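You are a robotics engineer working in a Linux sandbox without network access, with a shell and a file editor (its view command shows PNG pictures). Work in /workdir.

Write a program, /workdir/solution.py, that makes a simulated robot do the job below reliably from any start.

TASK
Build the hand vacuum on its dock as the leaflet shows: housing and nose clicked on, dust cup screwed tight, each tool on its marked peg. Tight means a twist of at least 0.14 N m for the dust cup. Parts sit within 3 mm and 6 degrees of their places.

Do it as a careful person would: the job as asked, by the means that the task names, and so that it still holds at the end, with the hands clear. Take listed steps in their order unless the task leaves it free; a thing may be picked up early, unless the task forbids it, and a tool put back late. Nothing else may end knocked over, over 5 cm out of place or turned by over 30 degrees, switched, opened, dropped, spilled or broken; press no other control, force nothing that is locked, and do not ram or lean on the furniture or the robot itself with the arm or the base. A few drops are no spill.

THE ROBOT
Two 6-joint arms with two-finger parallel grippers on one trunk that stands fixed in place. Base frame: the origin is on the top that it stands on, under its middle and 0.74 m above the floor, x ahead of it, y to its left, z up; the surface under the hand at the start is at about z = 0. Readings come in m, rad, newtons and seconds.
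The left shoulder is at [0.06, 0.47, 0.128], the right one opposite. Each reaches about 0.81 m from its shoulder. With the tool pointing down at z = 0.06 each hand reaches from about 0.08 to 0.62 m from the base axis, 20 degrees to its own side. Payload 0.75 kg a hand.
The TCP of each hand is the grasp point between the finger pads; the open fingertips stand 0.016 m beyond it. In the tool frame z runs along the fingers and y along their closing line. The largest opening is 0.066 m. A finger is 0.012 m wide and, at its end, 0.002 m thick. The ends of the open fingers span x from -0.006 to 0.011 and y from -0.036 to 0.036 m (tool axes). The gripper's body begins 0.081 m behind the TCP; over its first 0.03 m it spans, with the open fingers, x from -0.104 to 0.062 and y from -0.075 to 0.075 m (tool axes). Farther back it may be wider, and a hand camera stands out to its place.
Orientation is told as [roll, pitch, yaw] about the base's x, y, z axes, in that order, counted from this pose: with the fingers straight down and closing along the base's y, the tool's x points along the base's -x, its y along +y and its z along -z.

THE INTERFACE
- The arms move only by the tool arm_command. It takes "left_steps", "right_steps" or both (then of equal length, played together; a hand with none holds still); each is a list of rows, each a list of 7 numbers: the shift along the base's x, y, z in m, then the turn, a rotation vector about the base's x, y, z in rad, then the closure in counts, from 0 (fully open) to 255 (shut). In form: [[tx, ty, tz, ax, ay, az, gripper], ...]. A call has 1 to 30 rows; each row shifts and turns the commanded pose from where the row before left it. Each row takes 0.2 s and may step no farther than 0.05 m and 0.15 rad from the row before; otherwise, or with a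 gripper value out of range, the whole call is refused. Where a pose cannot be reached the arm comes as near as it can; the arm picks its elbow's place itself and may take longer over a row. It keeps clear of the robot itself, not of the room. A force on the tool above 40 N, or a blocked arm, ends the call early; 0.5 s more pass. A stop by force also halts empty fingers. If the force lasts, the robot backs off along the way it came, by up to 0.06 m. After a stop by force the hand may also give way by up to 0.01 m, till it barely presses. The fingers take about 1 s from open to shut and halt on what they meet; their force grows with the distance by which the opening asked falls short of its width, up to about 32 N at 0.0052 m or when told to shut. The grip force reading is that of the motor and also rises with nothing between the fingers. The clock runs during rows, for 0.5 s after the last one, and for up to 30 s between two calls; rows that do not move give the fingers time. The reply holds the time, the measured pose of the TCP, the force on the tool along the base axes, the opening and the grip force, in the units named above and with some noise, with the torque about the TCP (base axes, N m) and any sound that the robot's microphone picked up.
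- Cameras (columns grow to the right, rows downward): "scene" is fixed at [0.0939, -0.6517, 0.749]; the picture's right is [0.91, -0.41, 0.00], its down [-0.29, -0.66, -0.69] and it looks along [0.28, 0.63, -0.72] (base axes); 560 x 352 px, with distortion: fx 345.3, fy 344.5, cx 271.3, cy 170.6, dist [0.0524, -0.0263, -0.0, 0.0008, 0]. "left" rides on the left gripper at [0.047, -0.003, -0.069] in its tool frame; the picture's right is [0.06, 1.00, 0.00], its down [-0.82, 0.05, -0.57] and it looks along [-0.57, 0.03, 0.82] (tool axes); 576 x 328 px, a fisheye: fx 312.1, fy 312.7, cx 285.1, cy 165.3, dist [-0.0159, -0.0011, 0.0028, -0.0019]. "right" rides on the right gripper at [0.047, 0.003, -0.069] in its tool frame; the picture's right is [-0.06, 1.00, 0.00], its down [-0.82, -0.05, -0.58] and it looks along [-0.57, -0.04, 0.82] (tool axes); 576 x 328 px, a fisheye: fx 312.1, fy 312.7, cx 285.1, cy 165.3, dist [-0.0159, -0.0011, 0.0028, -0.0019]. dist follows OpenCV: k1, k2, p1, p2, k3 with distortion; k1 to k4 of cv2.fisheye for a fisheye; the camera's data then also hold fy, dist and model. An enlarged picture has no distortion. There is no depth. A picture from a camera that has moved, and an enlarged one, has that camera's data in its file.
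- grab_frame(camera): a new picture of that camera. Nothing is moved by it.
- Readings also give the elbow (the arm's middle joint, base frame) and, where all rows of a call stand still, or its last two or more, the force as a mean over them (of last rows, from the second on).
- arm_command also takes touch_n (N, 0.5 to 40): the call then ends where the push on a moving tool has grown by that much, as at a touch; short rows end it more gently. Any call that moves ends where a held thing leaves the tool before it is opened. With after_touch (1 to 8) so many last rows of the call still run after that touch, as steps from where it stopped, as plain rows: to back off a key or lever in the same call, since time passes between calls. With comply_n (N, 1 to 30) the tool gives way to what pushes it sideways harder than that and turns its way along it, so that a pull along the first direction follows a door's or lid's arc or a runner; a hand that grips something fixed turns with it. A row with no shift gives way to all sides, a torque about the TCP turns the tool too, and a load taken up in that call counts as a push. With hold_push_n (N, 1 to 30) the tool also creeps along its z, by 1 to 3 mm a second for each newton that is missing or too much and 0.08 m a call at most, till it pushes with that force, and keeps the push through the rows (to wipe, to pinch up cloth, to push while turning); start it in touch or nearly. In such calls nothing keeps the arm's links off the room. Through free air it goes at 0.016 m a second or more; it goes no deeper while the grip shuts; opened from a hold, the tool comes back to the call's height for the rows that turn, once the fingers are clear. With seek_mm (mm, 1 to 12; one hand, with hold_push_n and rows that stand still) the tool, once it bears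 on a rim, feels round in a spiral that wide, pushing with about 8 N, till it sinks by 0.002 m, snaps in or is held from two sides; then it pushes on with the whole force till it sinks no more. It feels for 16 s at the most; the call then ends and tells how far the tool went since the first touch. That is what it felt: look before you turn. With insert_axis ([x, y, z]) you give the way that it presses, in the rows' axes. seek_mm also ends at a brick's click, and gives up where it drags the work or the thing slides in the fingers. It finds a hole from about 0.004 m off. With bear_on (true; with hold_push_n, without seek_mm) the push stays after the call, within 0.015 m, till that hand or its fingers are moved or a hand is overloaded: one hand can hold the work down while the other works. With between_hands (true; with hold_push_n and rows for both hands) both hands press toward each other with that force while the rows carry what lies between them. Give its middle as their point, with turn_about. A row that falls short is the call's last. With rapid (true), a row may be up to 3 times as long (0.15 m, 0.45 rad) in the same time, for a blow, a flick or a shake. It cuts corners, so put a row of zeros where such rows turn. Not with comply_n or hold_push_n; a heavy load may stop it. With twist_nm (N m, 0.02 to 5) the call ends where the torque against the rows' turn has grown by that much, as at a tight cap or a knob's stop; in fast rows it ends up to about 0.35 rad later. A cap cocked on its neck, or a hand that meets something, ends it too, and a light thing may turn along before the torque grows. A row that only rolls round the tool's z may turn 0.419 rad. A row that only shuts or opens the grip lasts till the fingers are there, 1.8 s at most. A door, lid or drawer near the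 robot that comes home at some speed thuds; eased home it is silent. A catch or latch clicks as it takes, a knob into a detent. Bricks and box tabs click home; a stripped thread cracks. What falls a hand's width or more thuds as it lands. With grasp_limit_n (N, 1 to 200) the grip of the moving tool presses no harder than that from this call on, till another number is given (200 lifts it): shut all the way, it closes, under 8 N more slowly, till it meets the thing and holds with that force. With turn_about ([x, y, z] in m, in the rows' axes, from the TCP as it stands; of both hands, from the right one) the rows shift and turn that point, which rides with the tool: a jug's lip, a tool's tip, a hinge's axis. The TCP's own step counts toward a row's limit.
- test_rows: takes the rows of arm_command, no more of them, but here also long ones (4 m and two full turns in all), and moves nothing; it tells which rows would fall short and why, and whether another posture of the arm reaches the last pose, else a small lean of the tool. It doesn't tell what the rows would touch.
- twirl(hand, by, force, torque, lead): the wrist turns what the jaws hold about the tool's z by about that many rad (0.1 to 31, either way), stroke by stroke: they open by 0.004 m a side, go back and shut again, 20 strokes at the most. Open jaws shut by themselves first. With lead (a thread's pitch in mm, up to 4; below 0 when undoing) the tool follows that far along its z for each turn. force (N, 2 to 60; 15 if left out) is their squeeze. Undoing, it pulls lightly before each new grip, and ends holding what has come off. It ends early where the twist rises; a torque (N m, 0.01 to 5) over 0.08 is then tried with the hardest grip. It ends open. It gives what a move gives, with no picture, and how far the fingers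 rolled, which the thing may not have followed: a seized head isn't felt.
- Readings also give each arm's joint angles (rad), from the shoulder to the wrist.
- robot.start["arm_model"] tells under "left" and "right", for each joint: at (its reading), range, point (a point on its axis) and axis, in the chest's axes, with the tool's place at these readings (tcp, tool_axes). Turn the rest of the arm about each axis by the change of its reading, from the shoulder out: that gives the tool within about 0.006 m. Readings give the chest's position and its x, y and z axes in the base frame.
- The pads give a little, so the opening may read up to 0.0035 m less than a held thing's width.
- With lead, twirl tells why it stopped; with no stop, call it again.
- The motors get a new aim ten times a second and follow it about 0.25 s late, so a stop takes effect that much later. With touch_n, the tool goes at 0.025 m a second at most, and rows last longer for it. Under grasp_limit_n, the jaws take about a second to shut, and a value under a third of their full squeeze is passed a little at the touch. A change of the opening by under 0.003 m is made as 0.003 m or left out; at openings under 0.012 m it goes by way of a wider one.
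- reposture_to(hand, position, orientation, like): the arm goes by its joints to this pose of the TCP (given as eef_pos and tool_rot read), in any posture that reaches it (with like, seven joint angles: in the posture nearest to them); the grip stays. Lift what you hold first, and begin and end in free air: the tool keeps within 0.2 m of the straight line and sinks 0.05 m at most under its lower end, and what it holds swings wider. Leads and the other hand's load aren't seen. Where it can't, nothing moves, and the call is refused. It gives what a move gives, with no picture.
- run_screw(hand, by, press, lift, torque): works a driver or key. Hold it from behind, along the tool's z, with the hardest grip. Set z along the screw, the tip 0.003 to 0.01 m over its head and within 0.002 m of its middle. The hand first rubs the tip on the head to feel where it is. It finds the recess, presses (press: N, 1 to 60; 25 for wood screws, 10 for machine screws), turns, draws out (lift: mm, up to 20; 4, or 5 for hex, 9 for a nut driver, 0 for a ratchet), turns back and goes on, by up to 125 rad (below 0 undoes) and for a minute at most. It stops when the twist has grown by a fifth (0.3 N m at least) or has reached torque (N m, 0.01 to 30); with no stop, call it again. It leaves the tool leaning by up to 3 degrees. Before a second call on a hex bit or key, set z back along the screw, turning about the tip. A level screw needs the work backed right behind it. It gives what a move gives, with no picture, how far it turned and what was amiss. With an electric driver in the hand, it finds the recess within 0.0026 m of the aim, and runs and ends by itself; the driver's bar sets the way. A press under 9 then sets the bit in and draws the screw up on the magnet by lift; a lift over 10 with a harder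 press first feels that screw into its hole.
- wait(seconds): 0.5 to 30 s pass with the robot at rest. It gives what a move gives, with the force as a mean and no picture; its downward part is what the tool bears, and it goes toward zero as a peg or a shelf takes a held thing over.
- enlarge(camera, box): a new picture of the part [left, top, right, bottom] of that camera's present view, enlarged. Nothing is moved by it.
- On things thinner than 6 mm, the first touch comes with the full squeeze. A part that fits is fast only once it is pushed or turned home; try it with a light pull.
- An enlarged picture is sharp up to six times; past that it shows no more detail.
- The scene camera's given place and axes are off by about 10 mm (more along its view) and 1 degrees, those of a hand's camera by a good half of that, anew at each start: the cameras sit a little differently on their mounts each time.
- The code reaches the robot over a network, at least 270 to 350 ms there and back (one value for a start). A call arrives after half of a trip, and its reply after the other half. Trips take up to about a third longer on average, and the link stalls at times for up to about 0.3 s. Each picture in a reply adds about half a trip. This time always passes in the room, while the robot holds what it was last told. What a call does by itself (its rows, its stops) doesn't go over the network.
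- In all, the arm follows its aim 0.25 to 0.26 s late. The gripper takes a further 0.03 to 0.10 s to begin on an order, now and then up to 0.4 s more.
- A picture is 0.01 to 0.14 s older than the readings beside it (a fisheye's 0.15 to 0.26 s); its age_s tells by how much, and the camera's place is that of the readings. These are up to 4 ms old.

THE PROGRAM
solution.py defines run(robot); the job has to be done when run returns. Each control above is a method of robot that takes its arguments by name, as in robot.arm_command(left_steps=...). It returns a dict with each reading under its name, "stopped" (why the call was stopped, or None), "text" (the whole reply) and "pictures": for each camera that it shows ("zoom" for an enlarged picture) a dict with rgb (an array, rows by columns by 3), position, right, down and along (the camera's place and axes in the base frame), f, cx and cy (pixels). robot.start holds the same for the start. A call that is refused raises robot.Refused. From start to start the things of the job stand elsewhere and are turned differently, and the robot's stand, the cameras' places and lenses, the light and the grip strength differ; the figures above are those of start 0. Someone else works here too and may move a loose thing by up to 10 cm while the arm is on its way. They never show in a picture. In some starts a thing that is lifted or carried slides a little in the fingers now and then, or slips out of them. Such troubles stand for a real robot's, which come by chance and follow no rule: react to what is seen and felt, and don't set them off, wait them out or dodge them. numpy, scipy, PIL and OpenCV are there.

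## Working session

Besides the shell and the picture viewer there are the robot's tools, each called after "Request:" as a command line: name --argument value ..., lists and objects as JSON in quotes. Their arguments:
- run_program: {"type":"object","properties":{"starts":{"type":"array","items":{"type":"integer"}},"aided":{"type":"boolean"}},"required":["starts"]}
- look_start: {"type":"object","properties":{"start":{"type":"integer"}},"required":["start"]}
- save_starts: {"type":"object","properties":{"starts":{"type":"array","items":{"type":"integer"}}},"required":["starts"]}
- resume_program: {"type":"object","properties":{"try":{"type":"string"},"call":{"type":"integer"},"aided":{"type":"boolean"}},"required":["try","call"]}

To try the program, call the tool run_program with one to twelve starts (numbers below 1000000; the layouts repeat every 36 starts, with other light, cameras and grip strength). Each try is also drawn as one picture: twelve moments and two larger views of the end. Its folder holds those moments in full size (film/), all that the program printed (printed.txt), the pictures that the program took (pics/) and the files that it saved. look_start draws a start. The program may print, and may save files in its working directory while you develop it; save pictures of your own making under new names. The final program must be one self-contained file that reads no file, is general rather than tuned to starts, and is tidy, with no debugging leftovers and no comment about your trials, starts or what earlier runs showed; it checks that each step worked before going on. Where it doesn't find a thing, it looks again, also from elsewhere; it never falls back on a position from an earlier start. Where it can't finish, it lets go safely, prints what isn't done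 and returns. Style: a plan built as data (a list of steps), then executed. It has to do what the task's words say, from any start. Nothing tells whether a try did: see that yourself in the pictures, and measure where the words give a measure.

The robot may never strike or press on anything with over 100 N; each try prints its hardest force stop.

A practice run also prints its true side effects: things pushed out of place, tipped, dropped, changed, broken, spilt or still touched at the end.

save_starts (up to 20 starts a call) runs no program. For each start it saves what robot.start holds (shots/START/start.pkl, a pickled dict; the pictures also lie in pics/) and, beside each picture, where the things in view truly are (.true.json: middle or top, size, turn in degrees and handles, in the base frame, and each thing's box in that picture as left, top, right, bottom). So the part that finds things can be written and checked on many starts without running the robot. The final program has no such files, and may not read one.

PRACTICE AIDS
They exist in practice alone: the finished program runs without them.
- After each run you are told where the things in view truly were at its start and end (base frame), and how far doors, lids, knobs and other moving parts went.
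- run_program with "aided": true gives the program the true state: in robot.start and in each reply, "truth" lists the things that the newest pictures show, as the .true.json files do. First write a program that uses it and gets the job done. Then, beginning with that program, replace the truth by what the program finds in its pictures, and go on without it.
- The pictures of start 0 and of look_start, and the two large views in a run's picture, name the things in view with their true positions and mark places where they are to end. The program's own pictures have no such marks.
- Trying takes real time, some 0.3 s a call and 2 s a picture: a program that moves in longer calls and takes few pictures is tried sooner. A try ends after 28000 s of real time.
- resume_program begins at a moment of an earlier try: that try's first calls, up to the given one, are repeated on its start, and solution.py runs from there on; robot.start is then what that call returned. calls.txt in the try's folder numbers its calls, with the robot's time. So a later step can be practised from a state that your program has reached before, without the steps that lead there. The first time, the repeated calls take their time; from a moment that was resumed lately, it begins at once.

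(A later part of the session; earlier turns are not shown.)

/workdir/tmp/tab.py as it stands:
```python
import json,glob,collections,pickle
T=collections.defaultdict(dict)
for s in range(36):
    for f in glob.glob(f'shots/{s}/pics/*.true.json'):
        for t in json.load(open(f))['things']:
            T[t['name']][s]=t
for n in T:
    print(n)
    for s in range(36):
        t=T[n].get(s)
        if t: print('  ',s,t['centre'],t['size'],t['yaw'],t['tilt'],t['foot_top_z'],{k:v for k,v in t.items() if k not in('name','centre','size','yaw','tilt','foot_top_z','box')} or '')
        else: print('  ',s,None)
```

```bash
cd /workdir; python3 tmp/tab.py | awk '/^[a-z]/{n++} n>5' | sed 's/\[0.0[0-9]*, 0.0[0-9]*, 0.0[0-9]*\] \(-\?[0-9]\)/\1/' | tr -d ' ,' | head -0; python3 - <<'E'
import json,glob,collections
T=collections.defaultdict(dict)
for s in range(36):
    for f in glob.glob(f'/workdir/shots/{s}/pics/*.true.json'):
        for t in json.load(open(f))['things']:
            T[t['name']][s]=t
for n in list(T)[5:]:
    print(n, set(tuple(t['size']) for t in T[n].values()))
    out=[]
    for s in range(36):
        t=T[n].get(s)
        if t:
            c=t['centre']
            out.append(f"{s}:({c[0]*1e3:.0f},{c[1]*1e3:.0f},{c[2]*1e3:.0f})"+(f"y{t['yaw']:.0f}" if t['tilt'] or 'wide' in n or 'hand' in n or 'slot' in n else '')+(f"T{t['tilt']}" if t['tilt'] else ''))
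        else: out.append(f'{s}:None')
    print('  ',' '.join(out))
E
```

```text
mesh shroud {(0.043, 0.043, 0.052)}
   0:(234,-55,38) 1:(244,-409,38) 2:(210,-143,38) 3:(128,-131,21)y-90T90 4:(262,-185,38) 5:(124,-86,21)y89T90 6:(218,-87,38) 7:(198,-185,38) 8:(199,69,38) 9:(230,-206,38) 10:(235,-191,38) 11:(189,-200,38) 12:(210,-87,38) 13:(193,15,38) 14:(222,-57,38) 15:(228,-383,38) 16:(134,-147,21)y-90T90 17:(207,74,38) 18:(204,15,38) 19:(182,-132,38) 20:(194,-57,38) 21:(216,-106,38) 22:(209,-189,38) 23:(204,-111,38) 24:(207,-119,38) 25:(136,-163,21)y83T90 26:(233,-196,38) 27:(262,-287,38) 28:(112,-199,21)y88T90 29:(215,-192,38) 30:(210,-131,38) 31:(258,-404,38) 32:(220,-9,38) 33:(213,-115,38) 34:(215,-180,38) 35:(259,-465,21)y1T90
slot nozzle {(0.026, 0.026, 0.085)}
   0:(465,-173,55)y-172 1:(430,-197,55)y100 2:(445,79,55)y81 3:(352,-217,55)y-59 4:(423,-139,55)y-14 5:(464,-68,55)y-30 6:(453,-155,55)y-82 7:(337,-199,55)y173 8:(320,-228,55)y130 9:(469,-229,55)y-44 10:(327,-189,55)y30 11:(410,92,55)y-136 12:(460,108,55)y166 13:(463,-34,55)y54 14:(447,46,55)y133 15:(443,58,55)y-121 16:(419,-97,55)y41 17:(470,-10,55)y-24 18:(448,-70,55)y164 19:(423,-144,55)y165 20:(407,-202,55)y-60 21:(308,-226,55)y24 22:(312,-139,55)y-177 23:(446,-15,55)y-156 24:(477,-90,55)y-22 25:(442,-165,55)y162 26:(444,-194,55)y-170 27:(434,-81,55)y-128 28:(419,-96,55)y90 29:(376,-206,55)y0 30:(448,-49,55)y60 31:(433,-190,55)y3 32:(454,-211,55)y-2 33:(326,-224,55)y92 34:(464,-25,55)y-47 35:(472,-85,55)y-114
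dusting brush {(0.034, 0.034, 0.052)}
   0:(479,-287,38) 1:(462,-361,38) 2:(295,-289,38) 3:(596,-362,17)y-107T90 4:(389,-233,38) 5:(340,-179,38) 6:(470,-341,38) 7:(402,-456,17)y-178T90 8:(645,-310,17)y91T90 9:(668,-376,17)y50T90 10:(486,-345,38) 11:(464,-458,17)y-179T90 12:(571,-282,17)y64T90 13:(314,-314,38) 14:(432,-250,38) 15:(675,-351,17)y-32T90 16:(414,-336,38) 17:(337,-236,38) 18:(479,-307,38) 19:(491,-283,38) 20:(306,-288,38) 21:(395,-409,38) 22:(286,-48,38) 23:(419,-405,38) 24:(402,-312,38) 25:(433,-516,26)y6T180 26:(405,-297,38) 27:(321,-190,38) 28:(342,-300,38) 29:(469,-408,38) 30:(429,-354,38) 31:(381,-418,38) 32:(451,-537,26)y-27T180 33:(365,-416,38) 34:(435,-340,38) 35:(527,-395,17)y-98T90
wide nozzle {(0.026, 0.056, 0.058)}
   0:(448,-362,41)y59 1:(393,-418,41)y-30 2:(538,-358,12)y0T100 3:(287,-240,41)y-155 4:(475,-334,41)y-147 5:(466,-271,41)y-69 6:(388,-298,41)y28 7:(529,-304,12)y169T100 8:(371,-329,41)y-48 9:(489,-288,41)y61 10:(322,-306,41)y102 11:(330,-407,41)y-17 12:(315,-276,41)y136 13:(429,-312,41)y71 14:(311,-351,41)y76 15:(316,-382,41)y126 16:(448,-401,41)y119 17:(485,-189,41)y5 18:(423,-306,41)y-12 19:(534,-345,12)y-2T100 20:(476,-334,41)y98 21:(479,-372,41)y-52 22:(439,-465,12)y-80T100 23:(355,-402,41)y8 24:(320,-261,41)y-173 25:(343,-299,41)y139 26:(422,-411,41)y174 27:(432,-383,12)y108T100 28:(481,-448,12)y-90T100 29:(385,-338,41)y-16 30:(299,-291,41)y-25 31:(527,-355,12)y-10T100 32:(300,-260,41)y-81 33:(469,-362,41)y-126 34:(459,-400,41)y-112 35:(290,-313,41)y33
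motor housing {(0.05, 0.05, 0.082)}
   0:(424,263,37)y-27T90 1:(444,340,37)y14T90 2:(337,255,37)y-156T90 3:(312,191,37)y-65T90 4:(447,330,37)y123T90 5:(417,455,37)y153T90 6:(410,388,37)y162T90 7:(332,227,37)y169T90 8:(490,225,37)y-113T90 9:(477,268,37)y-113T90 10:(390,378,31)y0T81 11:(376,323,37)y-110T90 12:(330,249,37)y109T90 13:(352,282,37)y34T90 14:(471,315,37)y19T90 15:(453,318,37)y-77T90 16:(356,330,37)y-147T90 17:(327,363,37)y-159T90 18:(328,338,37)y30T90 19:(345,346,37)y158T90 20:(375,341,37)y-154T90 21:(287,282,37)y-130T90 22:(354,293,37)y-93T90 23:(316,222,37)y-3T90 24:(328,203,37)y35T90 25:(358,306,37)y90T90 26:(468,217,37)y50T90 27:(337,452,37)y-147T90 28:(344,208,37)y-88T90 29:(376,333,37)y-75T90 30:(314,340,37)y-114T90 31:(359,354,37)y154T90 32:(416,242,37)y116T90 33:(481,278,37)y109T90 34:(399,340,37)y-131T90 35:(344,204,37)y-169T90
dust cup {(0.05, 0.05, 0.087)}
   0:(256,-392,37)y170T90 1:(212,-275,37)y173T90 2:(190,-312,37)y-144T90 3:(198,-285,37)y127T89 4:(177,-249,37)y162T90 5:(245,-274,37)y-115T90 6:(152,-187,32)y96T104 7:(232,-360,37)y119T90 8:(209,-321,37)y-133T90 9:(206,-351,37)y-73T90 10:(221,-334,37)y-42T90 11:(258,-316,37)y45T90 12:(259,-383,37)y176T90 13:(239,-374,37)y154T90 14:(187,-225,37)y-115T90 15:(228,-229,37)y49T90 16:(215,-217,37)y171T90 17:(248,-256,37)y31T90 18:(251,-346,37)y153T90 19:(212,-353,37)y160T90 20:(214,-293,37)y118T90 21:(201,-354,37)y-74T90 22:(198,-281,37)y-110T90 23:(208,-302,37)y-170T90 24:(230,-334,37)y-18T90 25:(164,-270,34)y-151T111 26:(177,-314,37)y147T90 27:(212,-173,37)y-178T90 28:(190,-374,37)y-32T90 29:(240,-359,37)y-13T90 30:(234,-365,37)y164T90 31:(185,-274,37)y152T90 32:(221,-389,37)y40T90 33:(231,-292,37)y82T90 34:(223,-378,37)y-1T90 35:(223,-331,37)y-165T90
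nose cone {(0.048, 0.048, 0.036)}
   0:(291,-306,30) 1:(305,-310,30) 2:(285,-390,30) 3:(337,-322,30) 4:(299,-333,30) 5:(396,-283,30) 6:(290,-274,30) 7:(321,-323,30) 8:(374,-415,30) 9:(377,-300,30) 10:(350,-389,30) 11:(447,-268,30) 12:(423,-260,30) 13:(354,-412,30) 14:(426,-429,27)y-133T29 15:(425,-272,30) 16:(336,-408,30) 17:(460,-314,26)y-95T21 18:(309,-270,30) 19:(360,-361,30) 20:(508,-397,26)y129T24 21:(443,-275,30) 22:(286,-382,30) 23:(508,-375,26)y122T24 24:(510,-392,26)y89T21 25:(298,-405,30) 26:(325,-254,30) 27:(404,-164,30) 28:(327,-403,30) 29:(302,-435,26)y0T21 30:(419,-283,30) 31:(290,-237,30) 32:(324,-404,30) 33:(286,-430,27)y75T28 34:(349,-277,30) 35:(407,-418,30)
hand vacuum board {(0.78, 0.32, 0.012)}
   0:(335,-30,6)y-90 1:(335,-30,6)y-90 2:(335,-30,6)y-90 3:(335,-30,6)y-90 4:(335,20,6)y-90 5:(335,70,6)y-90 6:(335,20,6)y-90 7:(335,-30,6)y-90 8:(335,-30,6)y-90 9:(335,-30,6)y-90 10:(335,-30,6)y-90 11:(335,-30,6)y-90 12:(335,-30,6)y-90 13:(335,-30,6)y-90 14:(335,-30,6)y-90 15:(325,-14,6)y-91 16:(335,-30,6)y-90 17:(331,91,6)y-90 18:(335,-30,6)y-90 19:(335,-30,6)y-90 20:(335,-30,6)y-90 21:(328,-20,6)y-90 22:(335,-30,6)y-90 23:(335,-30,6)y-90 24:(335,-30,6)y-90 25:(335,-30,6)y-90 26:(335,-30,6)y-90 27:(335,70,6)y-90 28:(324,-30,6)y-89 29:(335,-30,6)y-90 30:(326,-26,6)y-90 31:(335,-30,6)y-90 32:(335,-30,6)y-90 33:(335,-30,6)y-90 34:(332,-14,6)y-90 35:(335,-30,6)y-90
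hand vacuum leaflet {(0.42, 0.193, 0.265)}
   0:(611,-27,133)y-90 1:(615,17,133)y-90 2:(609,-49,133)y-89 3:(605,-30,133)y-90 4:(610,27,133)y-89 5:(610,86,133)y-89 6:(614,59,133)y-90 7:(605,-30,133)y-90 8:(605,-30,133)y-90 9:(605,-30,133)y-90 10:(605,-30,133)y-90 11:(610,-28,133)y-89 12:(613,-21,133)y-89 13:(607,-74,133)y-90 14:(605,-30,133)y-90 15:(613,-44,133)y-90 16:(607,45,133)y-90 17:None 18:(605,-30,133)y-90 19:(605,-30,133)y-90 20:(608,-22,133)y-90 21:(605,-30,133)y-90 22:(609,-61,133)y-91 23:(605,-30,133)y-90 24:(612,-15,133)y-90 25:(608,-58,133)y-91 26:(605,-30,133)y-90 27:(614,80,133)y-90 28:(608,-23,133)y-91 29:(605,-30,133)y-90 30:(610,-33,133)y-89 31:(605,-30,133)y-90 32:(605,-30,133)y-90 33:(605,-30,133)y-90 34:(605,-30,133)y-90 35:(605,-30,133)y-90
```

```bash
cd /workdir; cat > solution.py <<'E'
import numpy as np
def run(robot):
    print(dir(robot))
    r=robot.enlarge(camera="scene", box=[20,60,220,250])
    print(r['text']); print({k:(v if k!='rgb' else v.shape) for k,v in r['pictures']['zoom'].items()})
    for b in ([30,75,130,165],[90,70,190,160],[60,140,160,235],[120,130,220,225]):
        robot.enlarge(camera="scene", box=b)
E
```

```text
(no output)
```

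Request:
run_program --starts '[4]'

```text
start 4: the program ran to its end; ended at 2 s after 5 calls; force stops 0; side effects: none; picture: runs/003_start4/film.png
truly, at the start (base frame, m): charging dock middle [0.344, -0.036, 0.029], turned 177.0 degrees; battery handle middle [0.211, 0.111, 0.047], turned 17.0 degrees; fan motor middle [0.258, 0.373, 0.032], turned 52.0 degrees; foam filter middle [0.321, 0.137, 0.023], turned 9.0 degrees; pleated filter middle [0.42, 0.397, 0.03], turned -105.0 degrees; mesh shroud middle [0.262, -0.185, 0.038], turned 75.0 degrees; slot nozzle middle [0.423, -0.139, 0.055], turned -14.0 degrees; dusting brush middle [0.389, -0.233, 0.038], turned 36.0 degrees; wide nozzle middle [0.475, -0.334, 0.041], turned -147.0 degrees; motor housing middle [0.447, 0.33, 0.037], turned 123.0 degrees; dust cup middle [0.177, -0.249, 0.037], turned 162.0 degrees; nose cone middle [0.299, -0.333, 0.03], turned 13.0 degrees; hand vacuum board middle [0.335, 0.02, 0.006], turned -90.0 degrees; hand vacuum leaflet middle [0.61, 0.027, 0.133], turned -89.0 degrees
truly, at the end (base frame, m): charging dock middle [0.344, -0.036, 0.029], turned 177.0 degrees; battery handle middle [0.211, 0.111, 0.047], turned 17.0 degrees; fan motor middle [0.258, 0.373, 0.032], turned 52.0 degrees; foam filter middle [0.321, 0.137, 0.023], turned 9.0 degrees; pleated filter middle [0.42, 0.397, 0.03], turned -105.0 degrees; mesh shroud middle [0.262, -0.185, 0.038], turned 75.0 degrees; slot nozzle middle [0.423, -0.139, 0.055], turned -14.0 degrees; dusting brush middle [0.389, -0.233, 0.038], turned 36.0 degrees; wide nozzle middle [0.475, -0.334, 0.041], turned -147.0 degrees; motor housing middle [0.447, 0.33, 0.037], turned 123.0 degrees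; dust cup middle [0.177, -0.249, 0.037], turned 162.0 degrees; nose cone middle [0.299, -0.333, 0.03], turned 13.0 degrees; hand vacuum board middle [0.335, 0.02, 0.006], turned -90.0 degrees; hand vacuum leaflet middle [0.61, 0.027, 0.133], turned -89.0 degrees
['Refused', '__class__', '__delattr__', '__dict__', '__dir__', '__doc__', '__eq__', '__firstlineno__', '__format__', '__ge__', '__getattr__', '__getattribute__', '__getstate__', '__gt__', '__hash__', '__init__', '__init_subclass__', '__le__', '__lt__', '__module__', '__ne__', '__new__', '__reduce__', '__reduce_ex__', '__repr__', '__setattr__', '__sizeof__', '__static_attributes__', '__str__', '__subclasshook__', '__weakref__', '_answer', '_n', 'start']
1.84 times; it has an f, cx and cy of its own
{'position': array([0.1034, 0.8912, 0.3466]), 'right': array([-0.9638, -0.2665,  0.    ]), 'down': array([-0.0733,  0.265 , -0.9615]), 'along': array([ 0.2563, -0.9267, -0.2749]), 'f': 887.9, 'cx': 537.6, 'cy': 203.5, 'age_s': 0.121, 'rgb': (350, 560, 3)}
```

```bash
cd /workdir; ls -R runs/003_start4; python3 -c "
import cv2, numpy as np,glob
fs=sorted(glob.glob('runs/003_start4/pics/*zoom*.png'));print(fs)
ims=[cv2.resize(cv2.imread(f),None,fx=1.5,fy=1.5,interpolation=cv2.INTER_CUBIC) for f in fs[1:]]
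cv2.imwrite('tmp/a.png',np.vstack([np.hstack(ims[:2]),np.hstack(ims[2:])]))
"
```

```text
runs/003_start4:
calls.txt
film
film.png
pics
printed.txt
solution.py

runs/003_start4/film:
00_0s.png
01_0s.png
02_0s.png
03_0s.png
04_0s.png
05_0s.png
06_2s.png
07_2s.png
08_2s.png
09_2s.png
10_2s.png
11_2s.png

runs/003_start4/pics:
000_left.json
000_left.png
000_right.json
000_right.png
000_scene.json
000_scene.png
001_zoom.json
001_zoom.png
002_zoom.json
002_zoom.png
003_zoom.json
003_zoom.png
004_zoom.json
004_zoom.png
005_zoom.json
005_zoom.png
['runs/003_start4/pics/001_zoom.png', 'runs/003_start4/pics/002_zoom.png', 'runs/003_start4/pics/003_zoom.png', 'runs/003_start4/pics/004_zoom.png', 'runs/003_start4/pics/005_zoom.png']
```

View /workdir/tmp/a.png

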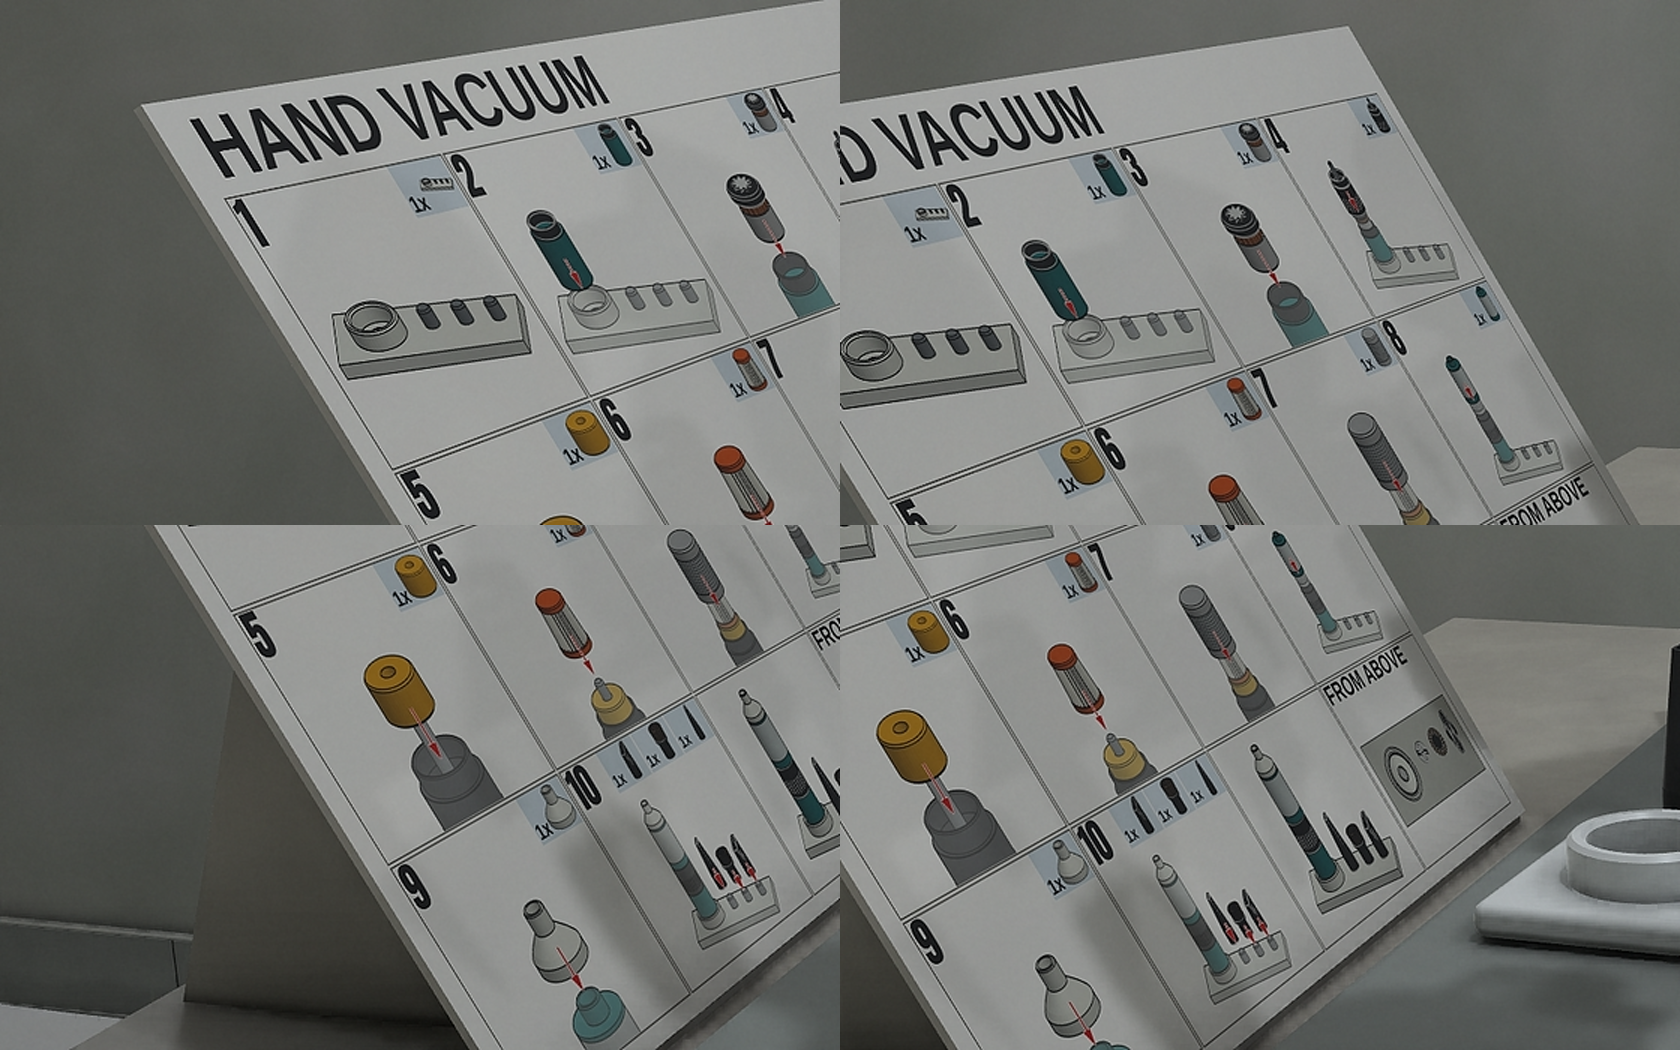

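```bash
cd /workdir; cat > solution.py <<'E'
import numpy as np, time, os
def show(tag,r):
    print('---',tag, 'wall',round(time.time()-T0,1)); print(r['text']); print([k for k in r if k not in('text',)], {k:v['rgb'].shape for k,v in r.get('pictures',{}).items()})
def run(robot):
    global T0
    T0=time.time()
    print(os.getcwd(), os.cpu_count())
    t=time.process_time(); a=np.random.rand(1000,1000); a@a; print('mm',time.process_time()-t)
    print(robot.start.get('truth')[:2])
    show('move',robot.arm_command(left_steps=[[-0.02,0.02,-0.02,0,0,0,0]]*3))
    show('both',robot.arm_command(left_steps=[[0,0,0,0,0,0,0]]*3,right_steps=[[-0.02,-0.04,0,0,0,0,255]]*3))
    show('grab',robot.grab_frame(camera='left'))
    show('wait',robot.wait(seconds=0.5))
    r=robot.enlarge(camera='left',box=[200,50,296,105]); show('enl',r); print({k:(v if k!='rgb' else v.shape) for k,v in r['pictures']['zoom'].items()})
    r=robot.enlarge(camera='left',box=[0,0,576,328]); show('enl',r); print({k:(v if k!='rgb' else v.shape) for k,v in r['pictures']['zoom'].items()})
    show('test',robot.test_rows(left_steps=[[0.3,-0.4,0.2,0,0,0,0]]))
    s=robot.start
    show('rep',robot.reposture_to(hand='left',position=[0.3,0.25,0.2],orientation=[0,0,0]))
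    show('twirl',robot.twirl(hand='left',by=1.0))
E
```

```text
(no output)
```

Request:
run_program --starts '[1]' --aided true

```text
start 1: the program ran to its end; ended at 12 s after 9 calls; force stops 0; side effects: none; picture: runs/004_start1/film.png
truly, at the start (base frame, m): charging dock middle [0.315, -0.03, 0.029], turned -90.0 degrees; battery handle middle [0.219, 0.001, 0.047], turned -165.0 degrees; fan motor middle [0.234, 0.211, 0.032], turned -166.0 degrees; foam filter middle [0.449, 0.08, 0.023], turned 28.0 degrees; pleated filter middle [0.373, 0.324, 0.03], turned -74.0 degrees; mesh shroud middle [0.244, -0.409, 0.038], turned -70.0 degrees; slot nozzle middle [0.43, -0.197, 0.055], turned 100.0 degrees; dusting brush middle [0.462, -0.361, 0.038], turned 21.0 degrees; wide nozzle middle [0.393, -0.418, 0.041], turned -30.0 degrees; motor housing middle [0.444, 0.34, 0.037], turned 14.0 degrees; dust cup middle [0.212, -0.275, 0.037], turned 173.0 degrees; nose cone middle [0.305, -0.31, 0.03], turned 55.0 degrees; hand vacuum board middle [0.335, -0.03, 0.006], turned -90.0 degrees; hand vacuum leaflet middle [0.615, 0.017, 0.133], turned -90.0 degrees
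truly, at the end (base frame, m): charging dock middle [0.315, -0.03, 0.029], turned -90.0 degrees; battery handle middle [0.219, 0.001, 0.047], turned -165.0 degrees; fan motor middle [0.234, 0.211, 0.032], turned -166.0 degrees; foam filter middle [0.449, 0.08, 0.023], turned 28.0 degrees; pleated filter middle [0.373, 0.324, 0.03], turned -74.0 degrees; mesh shroud middle [0.244, -0.409, 0.038], turned -70.0 degrees; slot nozzle middle [0.43, -0.197, 0.055], turned 100.0 degrees; dusting brush middle [0.462, -0.361, 0.038], turned 21.0 degrees; wide nozzle middle [0.393, -0.418, 0.041], turned -30.0 degrees; motor housing middle [0.444, 0.34, 0.037], turned 14.0 degrees; dust cup middle [0.212, -0.275, 0.037], turned 173.0 degrees; nose cone middle [0.305, -0.31, 0.03], turned 55.0 degrees; hand vacuum board middle [0.335, -0.03, 0.006], turned -90.0 degrees; hand vacuum leaflet middle [0.615, 0.017, 0.133], turned -90.0 degrees
t pose from here)
['stopped', 'left hand would fall short', 'truth', 'pictures'] {}
--- rep wall 12.4
t: 7.4
left_eef_pos: [0.2947, 0.2521, 0.1934]
left_tool_rot: [0.014, 0.018, -0.002]
left_contact_force: [-1.2, 1.8, -1.9]
left_moment: [-0.02, 0.05, 0.02]
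left_grip_width: 0.0661
left_grasp_force: 0.1
left_joint angles: [0.747, -0.106, 0.0, 1.81, 0.002, 1.463, 0.744]
left_elbow: [0.0801, 0.4508, 0.4331]
right_eef_pos: [0.2728, -0.2307, 0.2279]
right_tool_rot: [-0.014, 0.016, 0.007]
right_contact_force: [0.6, 2.0, 0.5]
right_moment: [-0.03, 0.02, -0.01]
right_grip_width: 0.0
right_grasp_force: 22.0
right_joint angles: [0.843, -0.117, 0.0, 1.705, 0.002, 1.574, 0.834]
right_elbow: [0.076, -0.452, 0.4329]
chest position: [0.0002, -0.0002, 0.128]
chest axes: [[1.0, 0.0, 0.0], [0.0, 1.0, 0.0], [0.0, 0.0, 1.0]]
['stopped', 't', 'left_eef_pos', 'left_tool_rot', 'left_contact_force', 'left_moment', 'left_grip_width', 'left_grasp_force', 'left_joint angles', 'left_elbow', 'right_eef_pos', 'right_tool_rot', 'right_contact_force', 'right_moment', 'right_grip_width', 'right_grasp_force', 'right_joint angles', 'right_elbow', 'chest position', 'chest axes', 'truth', 'pictures'] {}
--- twirl wall 16.9
t: 12.2
left_eef_pos: [0.2968, 0.2509, 0.1935]
left_tool_rot: [0.014, 0.018, -0.003]
left_contact_force: [-0.9, 0.2, -0.1]
left_mean force: [-1.05, 0.69, -0.74]
left_moment: [0.05, 0.0, 0.02]
left_grip_width: 0.0
left_grasp_force: 23.9
left_joint angles: [0.745, -0.098, 0.0, 1.799, 0.002, 1.463, 0.742]
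left_elbow: [0.0821, 0.45, 0.432]
right_eef_pos: [0.2726, -0.231, 0.2278]
right_tool_rot: [-0.014, 0.014, 0.007]
right_contact_force: [1.0, 0.5, 1.5]
right_mean force: [0.63, 0.98, 0.4]
right_moment: [-0.03, 0.04, -0.03]
right_grip_width: 0.0
right_grasp_force: 21.5
right_joint angles: [0.843, -0.117, 0.0, 1.707, 0.002, 1.574, 0.834]
right_elbow: [0.076, -0.452, 0.4329]
chest position: [0.0002, -0.0002, 0.128]
chest axes: [[1.0, 0.0, 0.0], [0.0, 1.0, 0.0], [0.0, 0.0, 1.0]]
fingers rolled: 0.0
strokes: 0
stopped: the jaws are shut, and hold nothing
['stopped', 't', 'left_eef_pos', 'left_tool_rot', 'left_contact_force', 'left_mean force', 'left_moment', 'left_grip_width', 'left_grasp_force', 'left_joint angles', 'left_elbow', 'right_eef_pos', 'right_tool_rot', 'right_contact_force', 'right_mean force', 'right_moment', 'right_grip_width', 'right_grasp_force', 'right_joint angles', 'right_elbow', 'chest position', 'chest axes', 'fingers rolled', 'strokes', 'truth', 'pictures'] {}
```

```bash
cd /workdir; grep -v -E "^(left|right)_(joint|elbow|moment)|^chest|^\['stopped', 't'.*\{\}$" runs/004_start1/printed.txt | cut -c1-700 | head -90; cat runs/004_start1/calls.txt | cut -c1-200; ls runs/004_start1/pics
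```

```text
/workdir/runs/004_start1 2
mm 0.10400938799999998
[{'name': 'charging dock', 'centre': [0.315, -0.03, 0.029], 'size': [0.24, 0.1, 0.034], 'yaw': -90.0, 'tilt': 0, 'foot_top_z': [0.012, 0.046]}, {'name': 'battery handle', 'centre': [0.219, 0.001, 0.047], 'size': [0.05, 0.05, 0.07], 'yaw': -165.0, 'tilt': 0, 'foot_top_z': [0.012, 0.082]}]
--- move wall 1.8
t: 1.4
left_eef_pos: [0.2499, 0.2308, 0.2103]
left_tool_rot: [0.014, 0.012, -0.004]
left_contact_force: [1.7, -1.1, 0.0]
left_grip_width: 0.0661
left_grasp_force: 0.0
right_eef_pos: [0.3327, -0.1127, 0.2257]
right_tool_rot: [-0.012, 0.014, 0.012]
right_contact_force: [0.3, 0.5, 0.5]
right_grip_width: 0.0661
right_grasp_force: 0.0
left joints allow a turn about the tool's z of: [3.84, -2.094]
--- both wall 3.3
t: 2.9
left_eef_pos: [0.2486, 0.232, 0.2088]
left_tool_rot: [0.014, 0.012, -0.004]
left_contact_force: [2.1, -2.1, 0.0]
left_grip_width: 0.0661
left_grasp_force: 0.1
right_eef_pos: [0.2736, -0.2289, 0.2288]
right_tool_rot: [-0.012, 0.014, 0.007]
right_contact_force: [1.1, 1.7, 0.8]
right_grip_width: 0.0
right_grasp_force: 21.9
left joints allow a turn about the tool's z of: [3.84, -2.094]
right joints allow a turn about the tool's z of: [2.094, -3.84]
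--- grab wall 5.2
taken
['stopped', 'taken', 'truth', 'pictures'] {'left': (328, 576, 3)}
--- wait wall 6.7
t: 4.8
left_eef_pos: [0.2484, 0.2322, 0.2086]
left_tool_rot: [0.016, 0.012, -0.004]
left_contact_force: [1.0, -1.0, 0.7]
left_mean force: [1.27, -1.38, 0.69]
left_grip_width: 0.0661
left_grasp_force: 0.1
right_eef_pos: [0.2728, -0.2304, 0.2279]
right_tool_rot: [-0.014, 0.016, 0.007]
right_contact_force: [1.2, 1.6, 0.6]
right_mean force: [1.16, 1.74, 0.47]
right_grip_width: 0.0
right_grasp_force: 21.8
--- enl wall 8.2
5.57 times; it has an f, cx and cy of its own
['stopped', '5.57 times; it has an f, cx and cy of its own', 'truth', 'pictures'] {'zoom': (576, 576, 3)}
{'position': array([0.2029, 0.229 , 0.2772]), 'right': array([-0.0569,  0.9983,  0.0155]), 'down': array([0.8244, 0.0382, 0.5646]), 'along': array([ 0.5631,  0.0449, -0.8252]), 'f': 1737.5, 'cx': 512.1, 'cy': 803.6, 'age_s': 0.213, 'rgb': (576, 576, 3)}
--- enl wall 10.4
0.56 times; it has an f, cx and cy of its own
['stopped', '0.56 times; it has an f, cx and cy of its own', 'truth', 'pictures'] {'zoom': (576, 576, 3)}
{'position': array([0.2028, 0.229 , 0.2772]), 'right': array([-0.0568,  0.9983,  0.0156]), 'down': array([0.8244, 0.0382, 0.5646]), 'along': array([ 0.563 ,  0.0449, -0.8252]), 'f': 175.4, 'cx': 281.1, 'cy': 289.7, 'age_s': 0.212, 'rgb': (576, 576, 3)}
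--- test wall 11.1
left hand would fall short: row 1 (row 1: joint 5 at its end (1 is at the shoulder); short by 0.343 m and 0.0 rad; no clear posture reaches the last pose from here)
['stopped', 'left hand would fall short', 'truth', 'pictures'] {}
--- rep wall 12.4
t: 7.4
left_eef_pos: [0.2947, 0.2521, 0.1934]
left_tool_rot: [0.014, 0.018, -0.002]
left_contact_force: [-1.2, 1.8, -1.9]
left_grip_width: 0.0661
left_grasp_force: 0.1
right_eef_pos: [0.2728, -0.2307, 0.2279]
right_tool_rot: [-0.014, 0.016, 0.007]
right_contact_force: [0.6, 2.0, 0.5]
right_grip_width: 0.0
right_grasp_force: 22.0
--- twirl wall 16.9
t: 12.2
left_eef_pos: [0.2968, 0.2509, 0.1935]
left_tool_rot: [0.014, 0.018, -0.003]
left_contact_force: [-0.9, 0.2, -0.1]
left_mean force: [-1.05, 0.69, -0.74]
left_grip_width: 0.0
left_grasp_force: 23.9
right_eef_pos: [0.2726, -0.231, 0.2278]
right_tool_rot: [-0.014, 0.014, 0.007]
right_contact_force: [1.0, 0.5, 1.5]
right_mean force: [0.63, 0.98, 0.4]
right_grip_width: 0.0
right_grasp_force: 21.5
fingers rolled: 0.0
strokes: 0
stopped: the jaws are shut, and hold nothing
1 1.4 s arm_command
2 2.9 s arm_command
3 3.2 s grab_frame
4 4.8 s wait
5 5.1 s enlarge
6 5.7 s enlarge
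7 6.2 s test_rows
8 7.4 s reposture_to
9 12.2 s twirl
000_left.json
000_left.png
000_right.json
000_right.png
000_scene.json
000_scene.png
003_left.json
003_left.png
005_zoom.json
005_zoom.png
007_zoom.json
007_zoom.png
```

View /workdir/runs/004_start1/film.png

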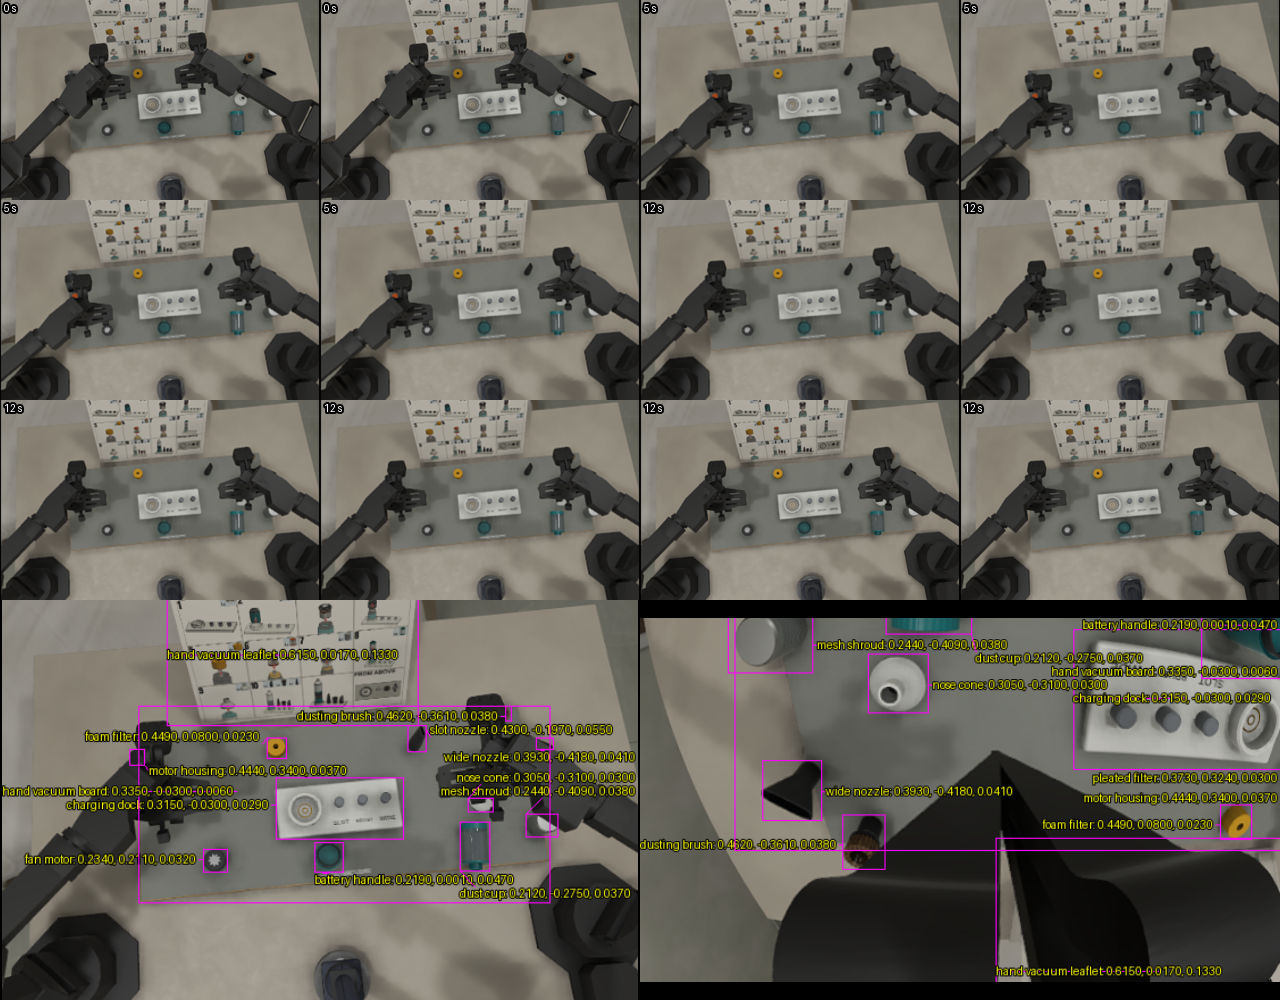

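```bash
cd /workdir; python3 -c "
import cv2, numpy as np
d='runs/004_start1/pics/'
a=cv2.imread(d+'003_left.png');b=cv2.imread(d+'005_zoom.png');c=cv2.imread(d+'007_zoom.png')
a=np.vstack([a,np.zeros((576-328,576,3),np.uint8)])
cv2.imwrite('tmp/a.png',np.hstack([a,b,c]))
"; cat runs/004_start1/pics/005_zoom.json
```

```text
{"position": [0.2029, 0.229, 0.2772], "right": [-0.0569, 0.9983, 0.0155], "down": [0.8244, 0.0382, 0.5646], "along": [0.5631, 0.0449, -0.8252], "f": 1737.5, "cx": 512.1, "cy": 803.6, "age_s": 0.213}
```

View /workdir/tmp/a.png

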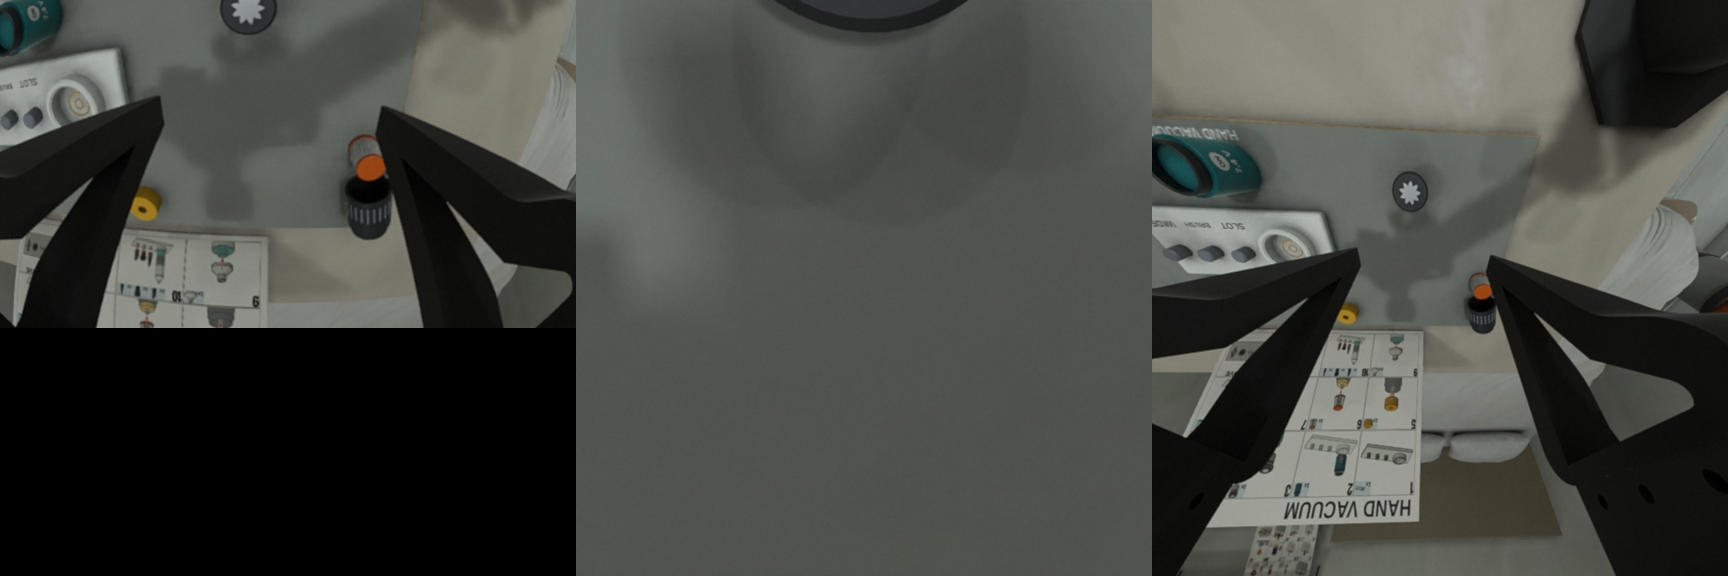

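```bash
cd /workdir; python3 - <<'E'
import pickle, numpy as np
from scipy.spatial.transform import Rotation as Ro
np.set_printoptions(precision=4,suppress=True,linewidth=200)
R0=np.diag([-1.,1,-1])
for s in range(36):
    d=pickle.load(open(f'shots/{s}/start.pkl','rb'))
    p=d['pictures']; sc=p['scene']
    h='left'
    R=Ro.from_euler('xyz',d[h+'_tool_rot']).as_matrix()@R0
    c=p[h]
    print(s,d['arm_model']['left']['point'][1],d['chest position'][2],'L',d['left_eef_pos'],'R',d['right_eef_pos'],'sc',sc['position'],sc['f'],sc['rgb'].shape[:2],'h',c['f'],p['right']['f'],c['rgb'].shape[:2],c['model'],R.T@(c['position']-d[h+'_eef_pos']),R.T@c['along']) if s%2==0 else None
E
```

```text
0 [0.06, 0.47, 0.0] 0.1281 L [0.2962, 0.1944, 0.3001] R [0.3403, -0.087, 0.2257] sc [ 0.0939 -0.6517  0.749 ] 345.3 (352, 560) h 312.1 312.1 (328, 576) fisheye [ 0.0469 -0.002  -0.0681] [-0.5723  0.0359  0.8193]
2 [0.06, 0.47, 0.0] 0.1283 L [0.3241, 0.1399, 0.2269] R [0.2761, -0.079, 0.2589] sc [ 0.0895 -0.1258  1.0504] 481.8 (352, 560) h 312.1 312.1 (328, 576) fisheye [ 0.047  -0.0037 -0.068 ] [-0.575   0.0334  0.8175]
4 [0.06, 0.47, 0.0] 0.128 L [0.2971, 0.1931, 0.2777] R [0.342, -0.08, 0.2257] sc [0.1034 0.8912 0.3466] 481.8 (352, 560) h 312.1 312.1 (328, 576) fisheye [ 0.0477 -0.0023 -0.0678] [-0.5741  0.0341  0.8181]
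6 [0.06, 0.47, 0.0] 0.1281 L [0.314, 0.1634, 0.2262] R [0.3458, -0.0622, 0.2242] sc [-0.1351  0.2787  1.3534] 481.8 (352, 560) h 312.1 312.1 (328, 576) fisheye [ 0.0465 -0.0038 -0.0678] [-0.5739  0.034   0.8182]
8 [0.06, 0.47, 0.0] 0.1281 L [0.3189, 0.1524, 0.2602] R [0.3293, -0.1236, 0.2264] sc [0.1226 0.1318 0.9808] 394.2 (352, 560) h 312.1 312.1 (328, 576) fisheye [ 0.0472 -0.0033 -0.0683] [-0.5733  0.0339  0.8186]
10 [0.06, 0.47, 0.0] 0.1281 L [0.3292, 0.1279, 0.2616] R [0.324, -0.1391, 0.25] sc [-0.3793  0.7271  0.9491] 481.8 (352, 560) h 312.1 312.1 (328, 576) fisheye [ 0.0479 -0.0036 -0.068 ] [-0.5744  0.0348  0.8179]
12 [0.06, 0.47, 0.0] 0.128 L [0.2949, 0.1953, 0.2685] R [0.3474, -0.054, 0.2243] sc [-0.2058  0.445   0.5909] 417.7 (352, 560) h 312.1 312.1 (328, 576) fisheye [ 0.046  -0.0024 -0.0679] [-0.5727  0.0358  0.8189]
14 [0.06, 0.47, 0.0] 0.1278 L [0.2958, 0.1938, 0.2735] R [0.3401, -0.0886, 0.226] sc [ 0.0598 -0.1652  1.0637] 465.9 (352, 560) h 312.1 312.1 (328, 576) fisheye [ 0.0468 -0.0019 -0.0675] [-0.5724  0.0342  0.8192]
16 [0.06, 0.47, 0.0] 0.1281 L [0.2975, 0.1922, 0.286] R [0.3377, -0.098, 0.2492] sc [-0.479   0.9334  1.2846] 481.8 (352, 560) h 312.1 312.1 (328, 576) fisheye [ 0.0469 -0.0021 -0.0682] [-0.5744  0.0363  0.8179]
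18 [0.06, 0.47, 0.0] 0.1281 L [0.363, 0.2071, 0.2271] R [0.278, -0.0726, 0.27] sc [-0.186   0.4688  0.7206] 435.9 (352, 560) h 312.1 312.1 (328, 576) fisheye [ 0.0475 -0.0031 -0.0681] [-0.5747  0.0336  0.8177]
20 [0.06, 0.47, 0.0] 0.128 L [0.3524, 0.2242, 0.2261] R [0.327, -0.1308, 0.2249] sc [-0.0987 -0.2248  1.3936] 481.8 (352, 560) h 312.1 312.1 (328, 576) fisheye [ 0.0472 -0.0034 -0.0681] [-0.5737  0.0334  0.8183]
22 [0.06, 0.47, 0.0] 0.1281 L [0.31, 0.1701, 0.2272] R [0.3347, -0.1075, 0.2258] sc [-0.0487 -0.019   1.0479] 481.8 (352, 560) h 312.1 312.1 (328, 576) fisheye [ 0.0471 -0.0036 -0.0679] [-0.5738  0.0338  0.8184]
24 [0.06, 0.47, 0.0] 0.1282 L [0.3298, 0.1256, 0.2251] R [0.3372, -0.1003, 0.2638] sc [0.1055 0.7945 0.406 ] 481.8 (352, 560) h 312.1 312.1 (328, 576) fisheye [ 0.048  -0.0027 -0.0681] [-0.5749  0.0359  0.8175]
26 [0.06, 0.47, 0.0] 0.128 L [0.3363, 0.106, 0.2253] R [0.3523, -0.2238, 0.2469] sc [-0.3491  0.9693  1.3679] 481.8 (352, 560) h 312.1 312.1 (328, 576) fisheye [ 0.0471 -0.0036 -0.0681] [-0.5743  0.0362  0.8179]
28 [0.06, 0.47, 0.0] 0.1279 L [0.3171, 0.1568, 0.2821] R [0.3962, -0.4715, 0.2742] sc [-0.0948 -0.0828  1.042 ] 481.8 (352, 560) h 312.1 312.1 (328, 576) fisheye [ 0.0478 -0.0027 -0.0682] [-0.5744  0.0336  0.8179]
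30 [0.06, 0.47, 0.0] 0.1281 L [0.3534, 0.2236, 0.2265] R [0.3372, -0.0999, 0.2484] sc [-0.1823 -0.819   1.513 ] 481.8 (352, 560) h 312.1 312.1 (328, 576) fisheye [ 0.0476 -0.0042 -0.0677] [-0.5749  0.0342  0.8174]
32 [0.06, 0.47, 0.0] 0.128 L [0.3182, 0.1523, 0.2259] R [0.3288, -0.1259, 0.2253] sc [ 0.0084 -0.1534  1.0982] 481.8 (352, 560) h 312.1 312.1 (328, 576) fisheye [ 0.0461 -0.0031 -0.0683] [-0.5748  0.0332  0.8176]
34 [0.06, 0.47, 0.0] 0.128 L [0.322, 0.268, 0.2752] R [0.3401, -0.0873, 0.2244] sc [0.033  0.0392 1.0687] 481.8 (352, 560) h 312.1 312.1 (328, 576) fisheye [ 0.0468 -0.0033 -0.0682] [-0.5725  0.0348  0.8191]
```

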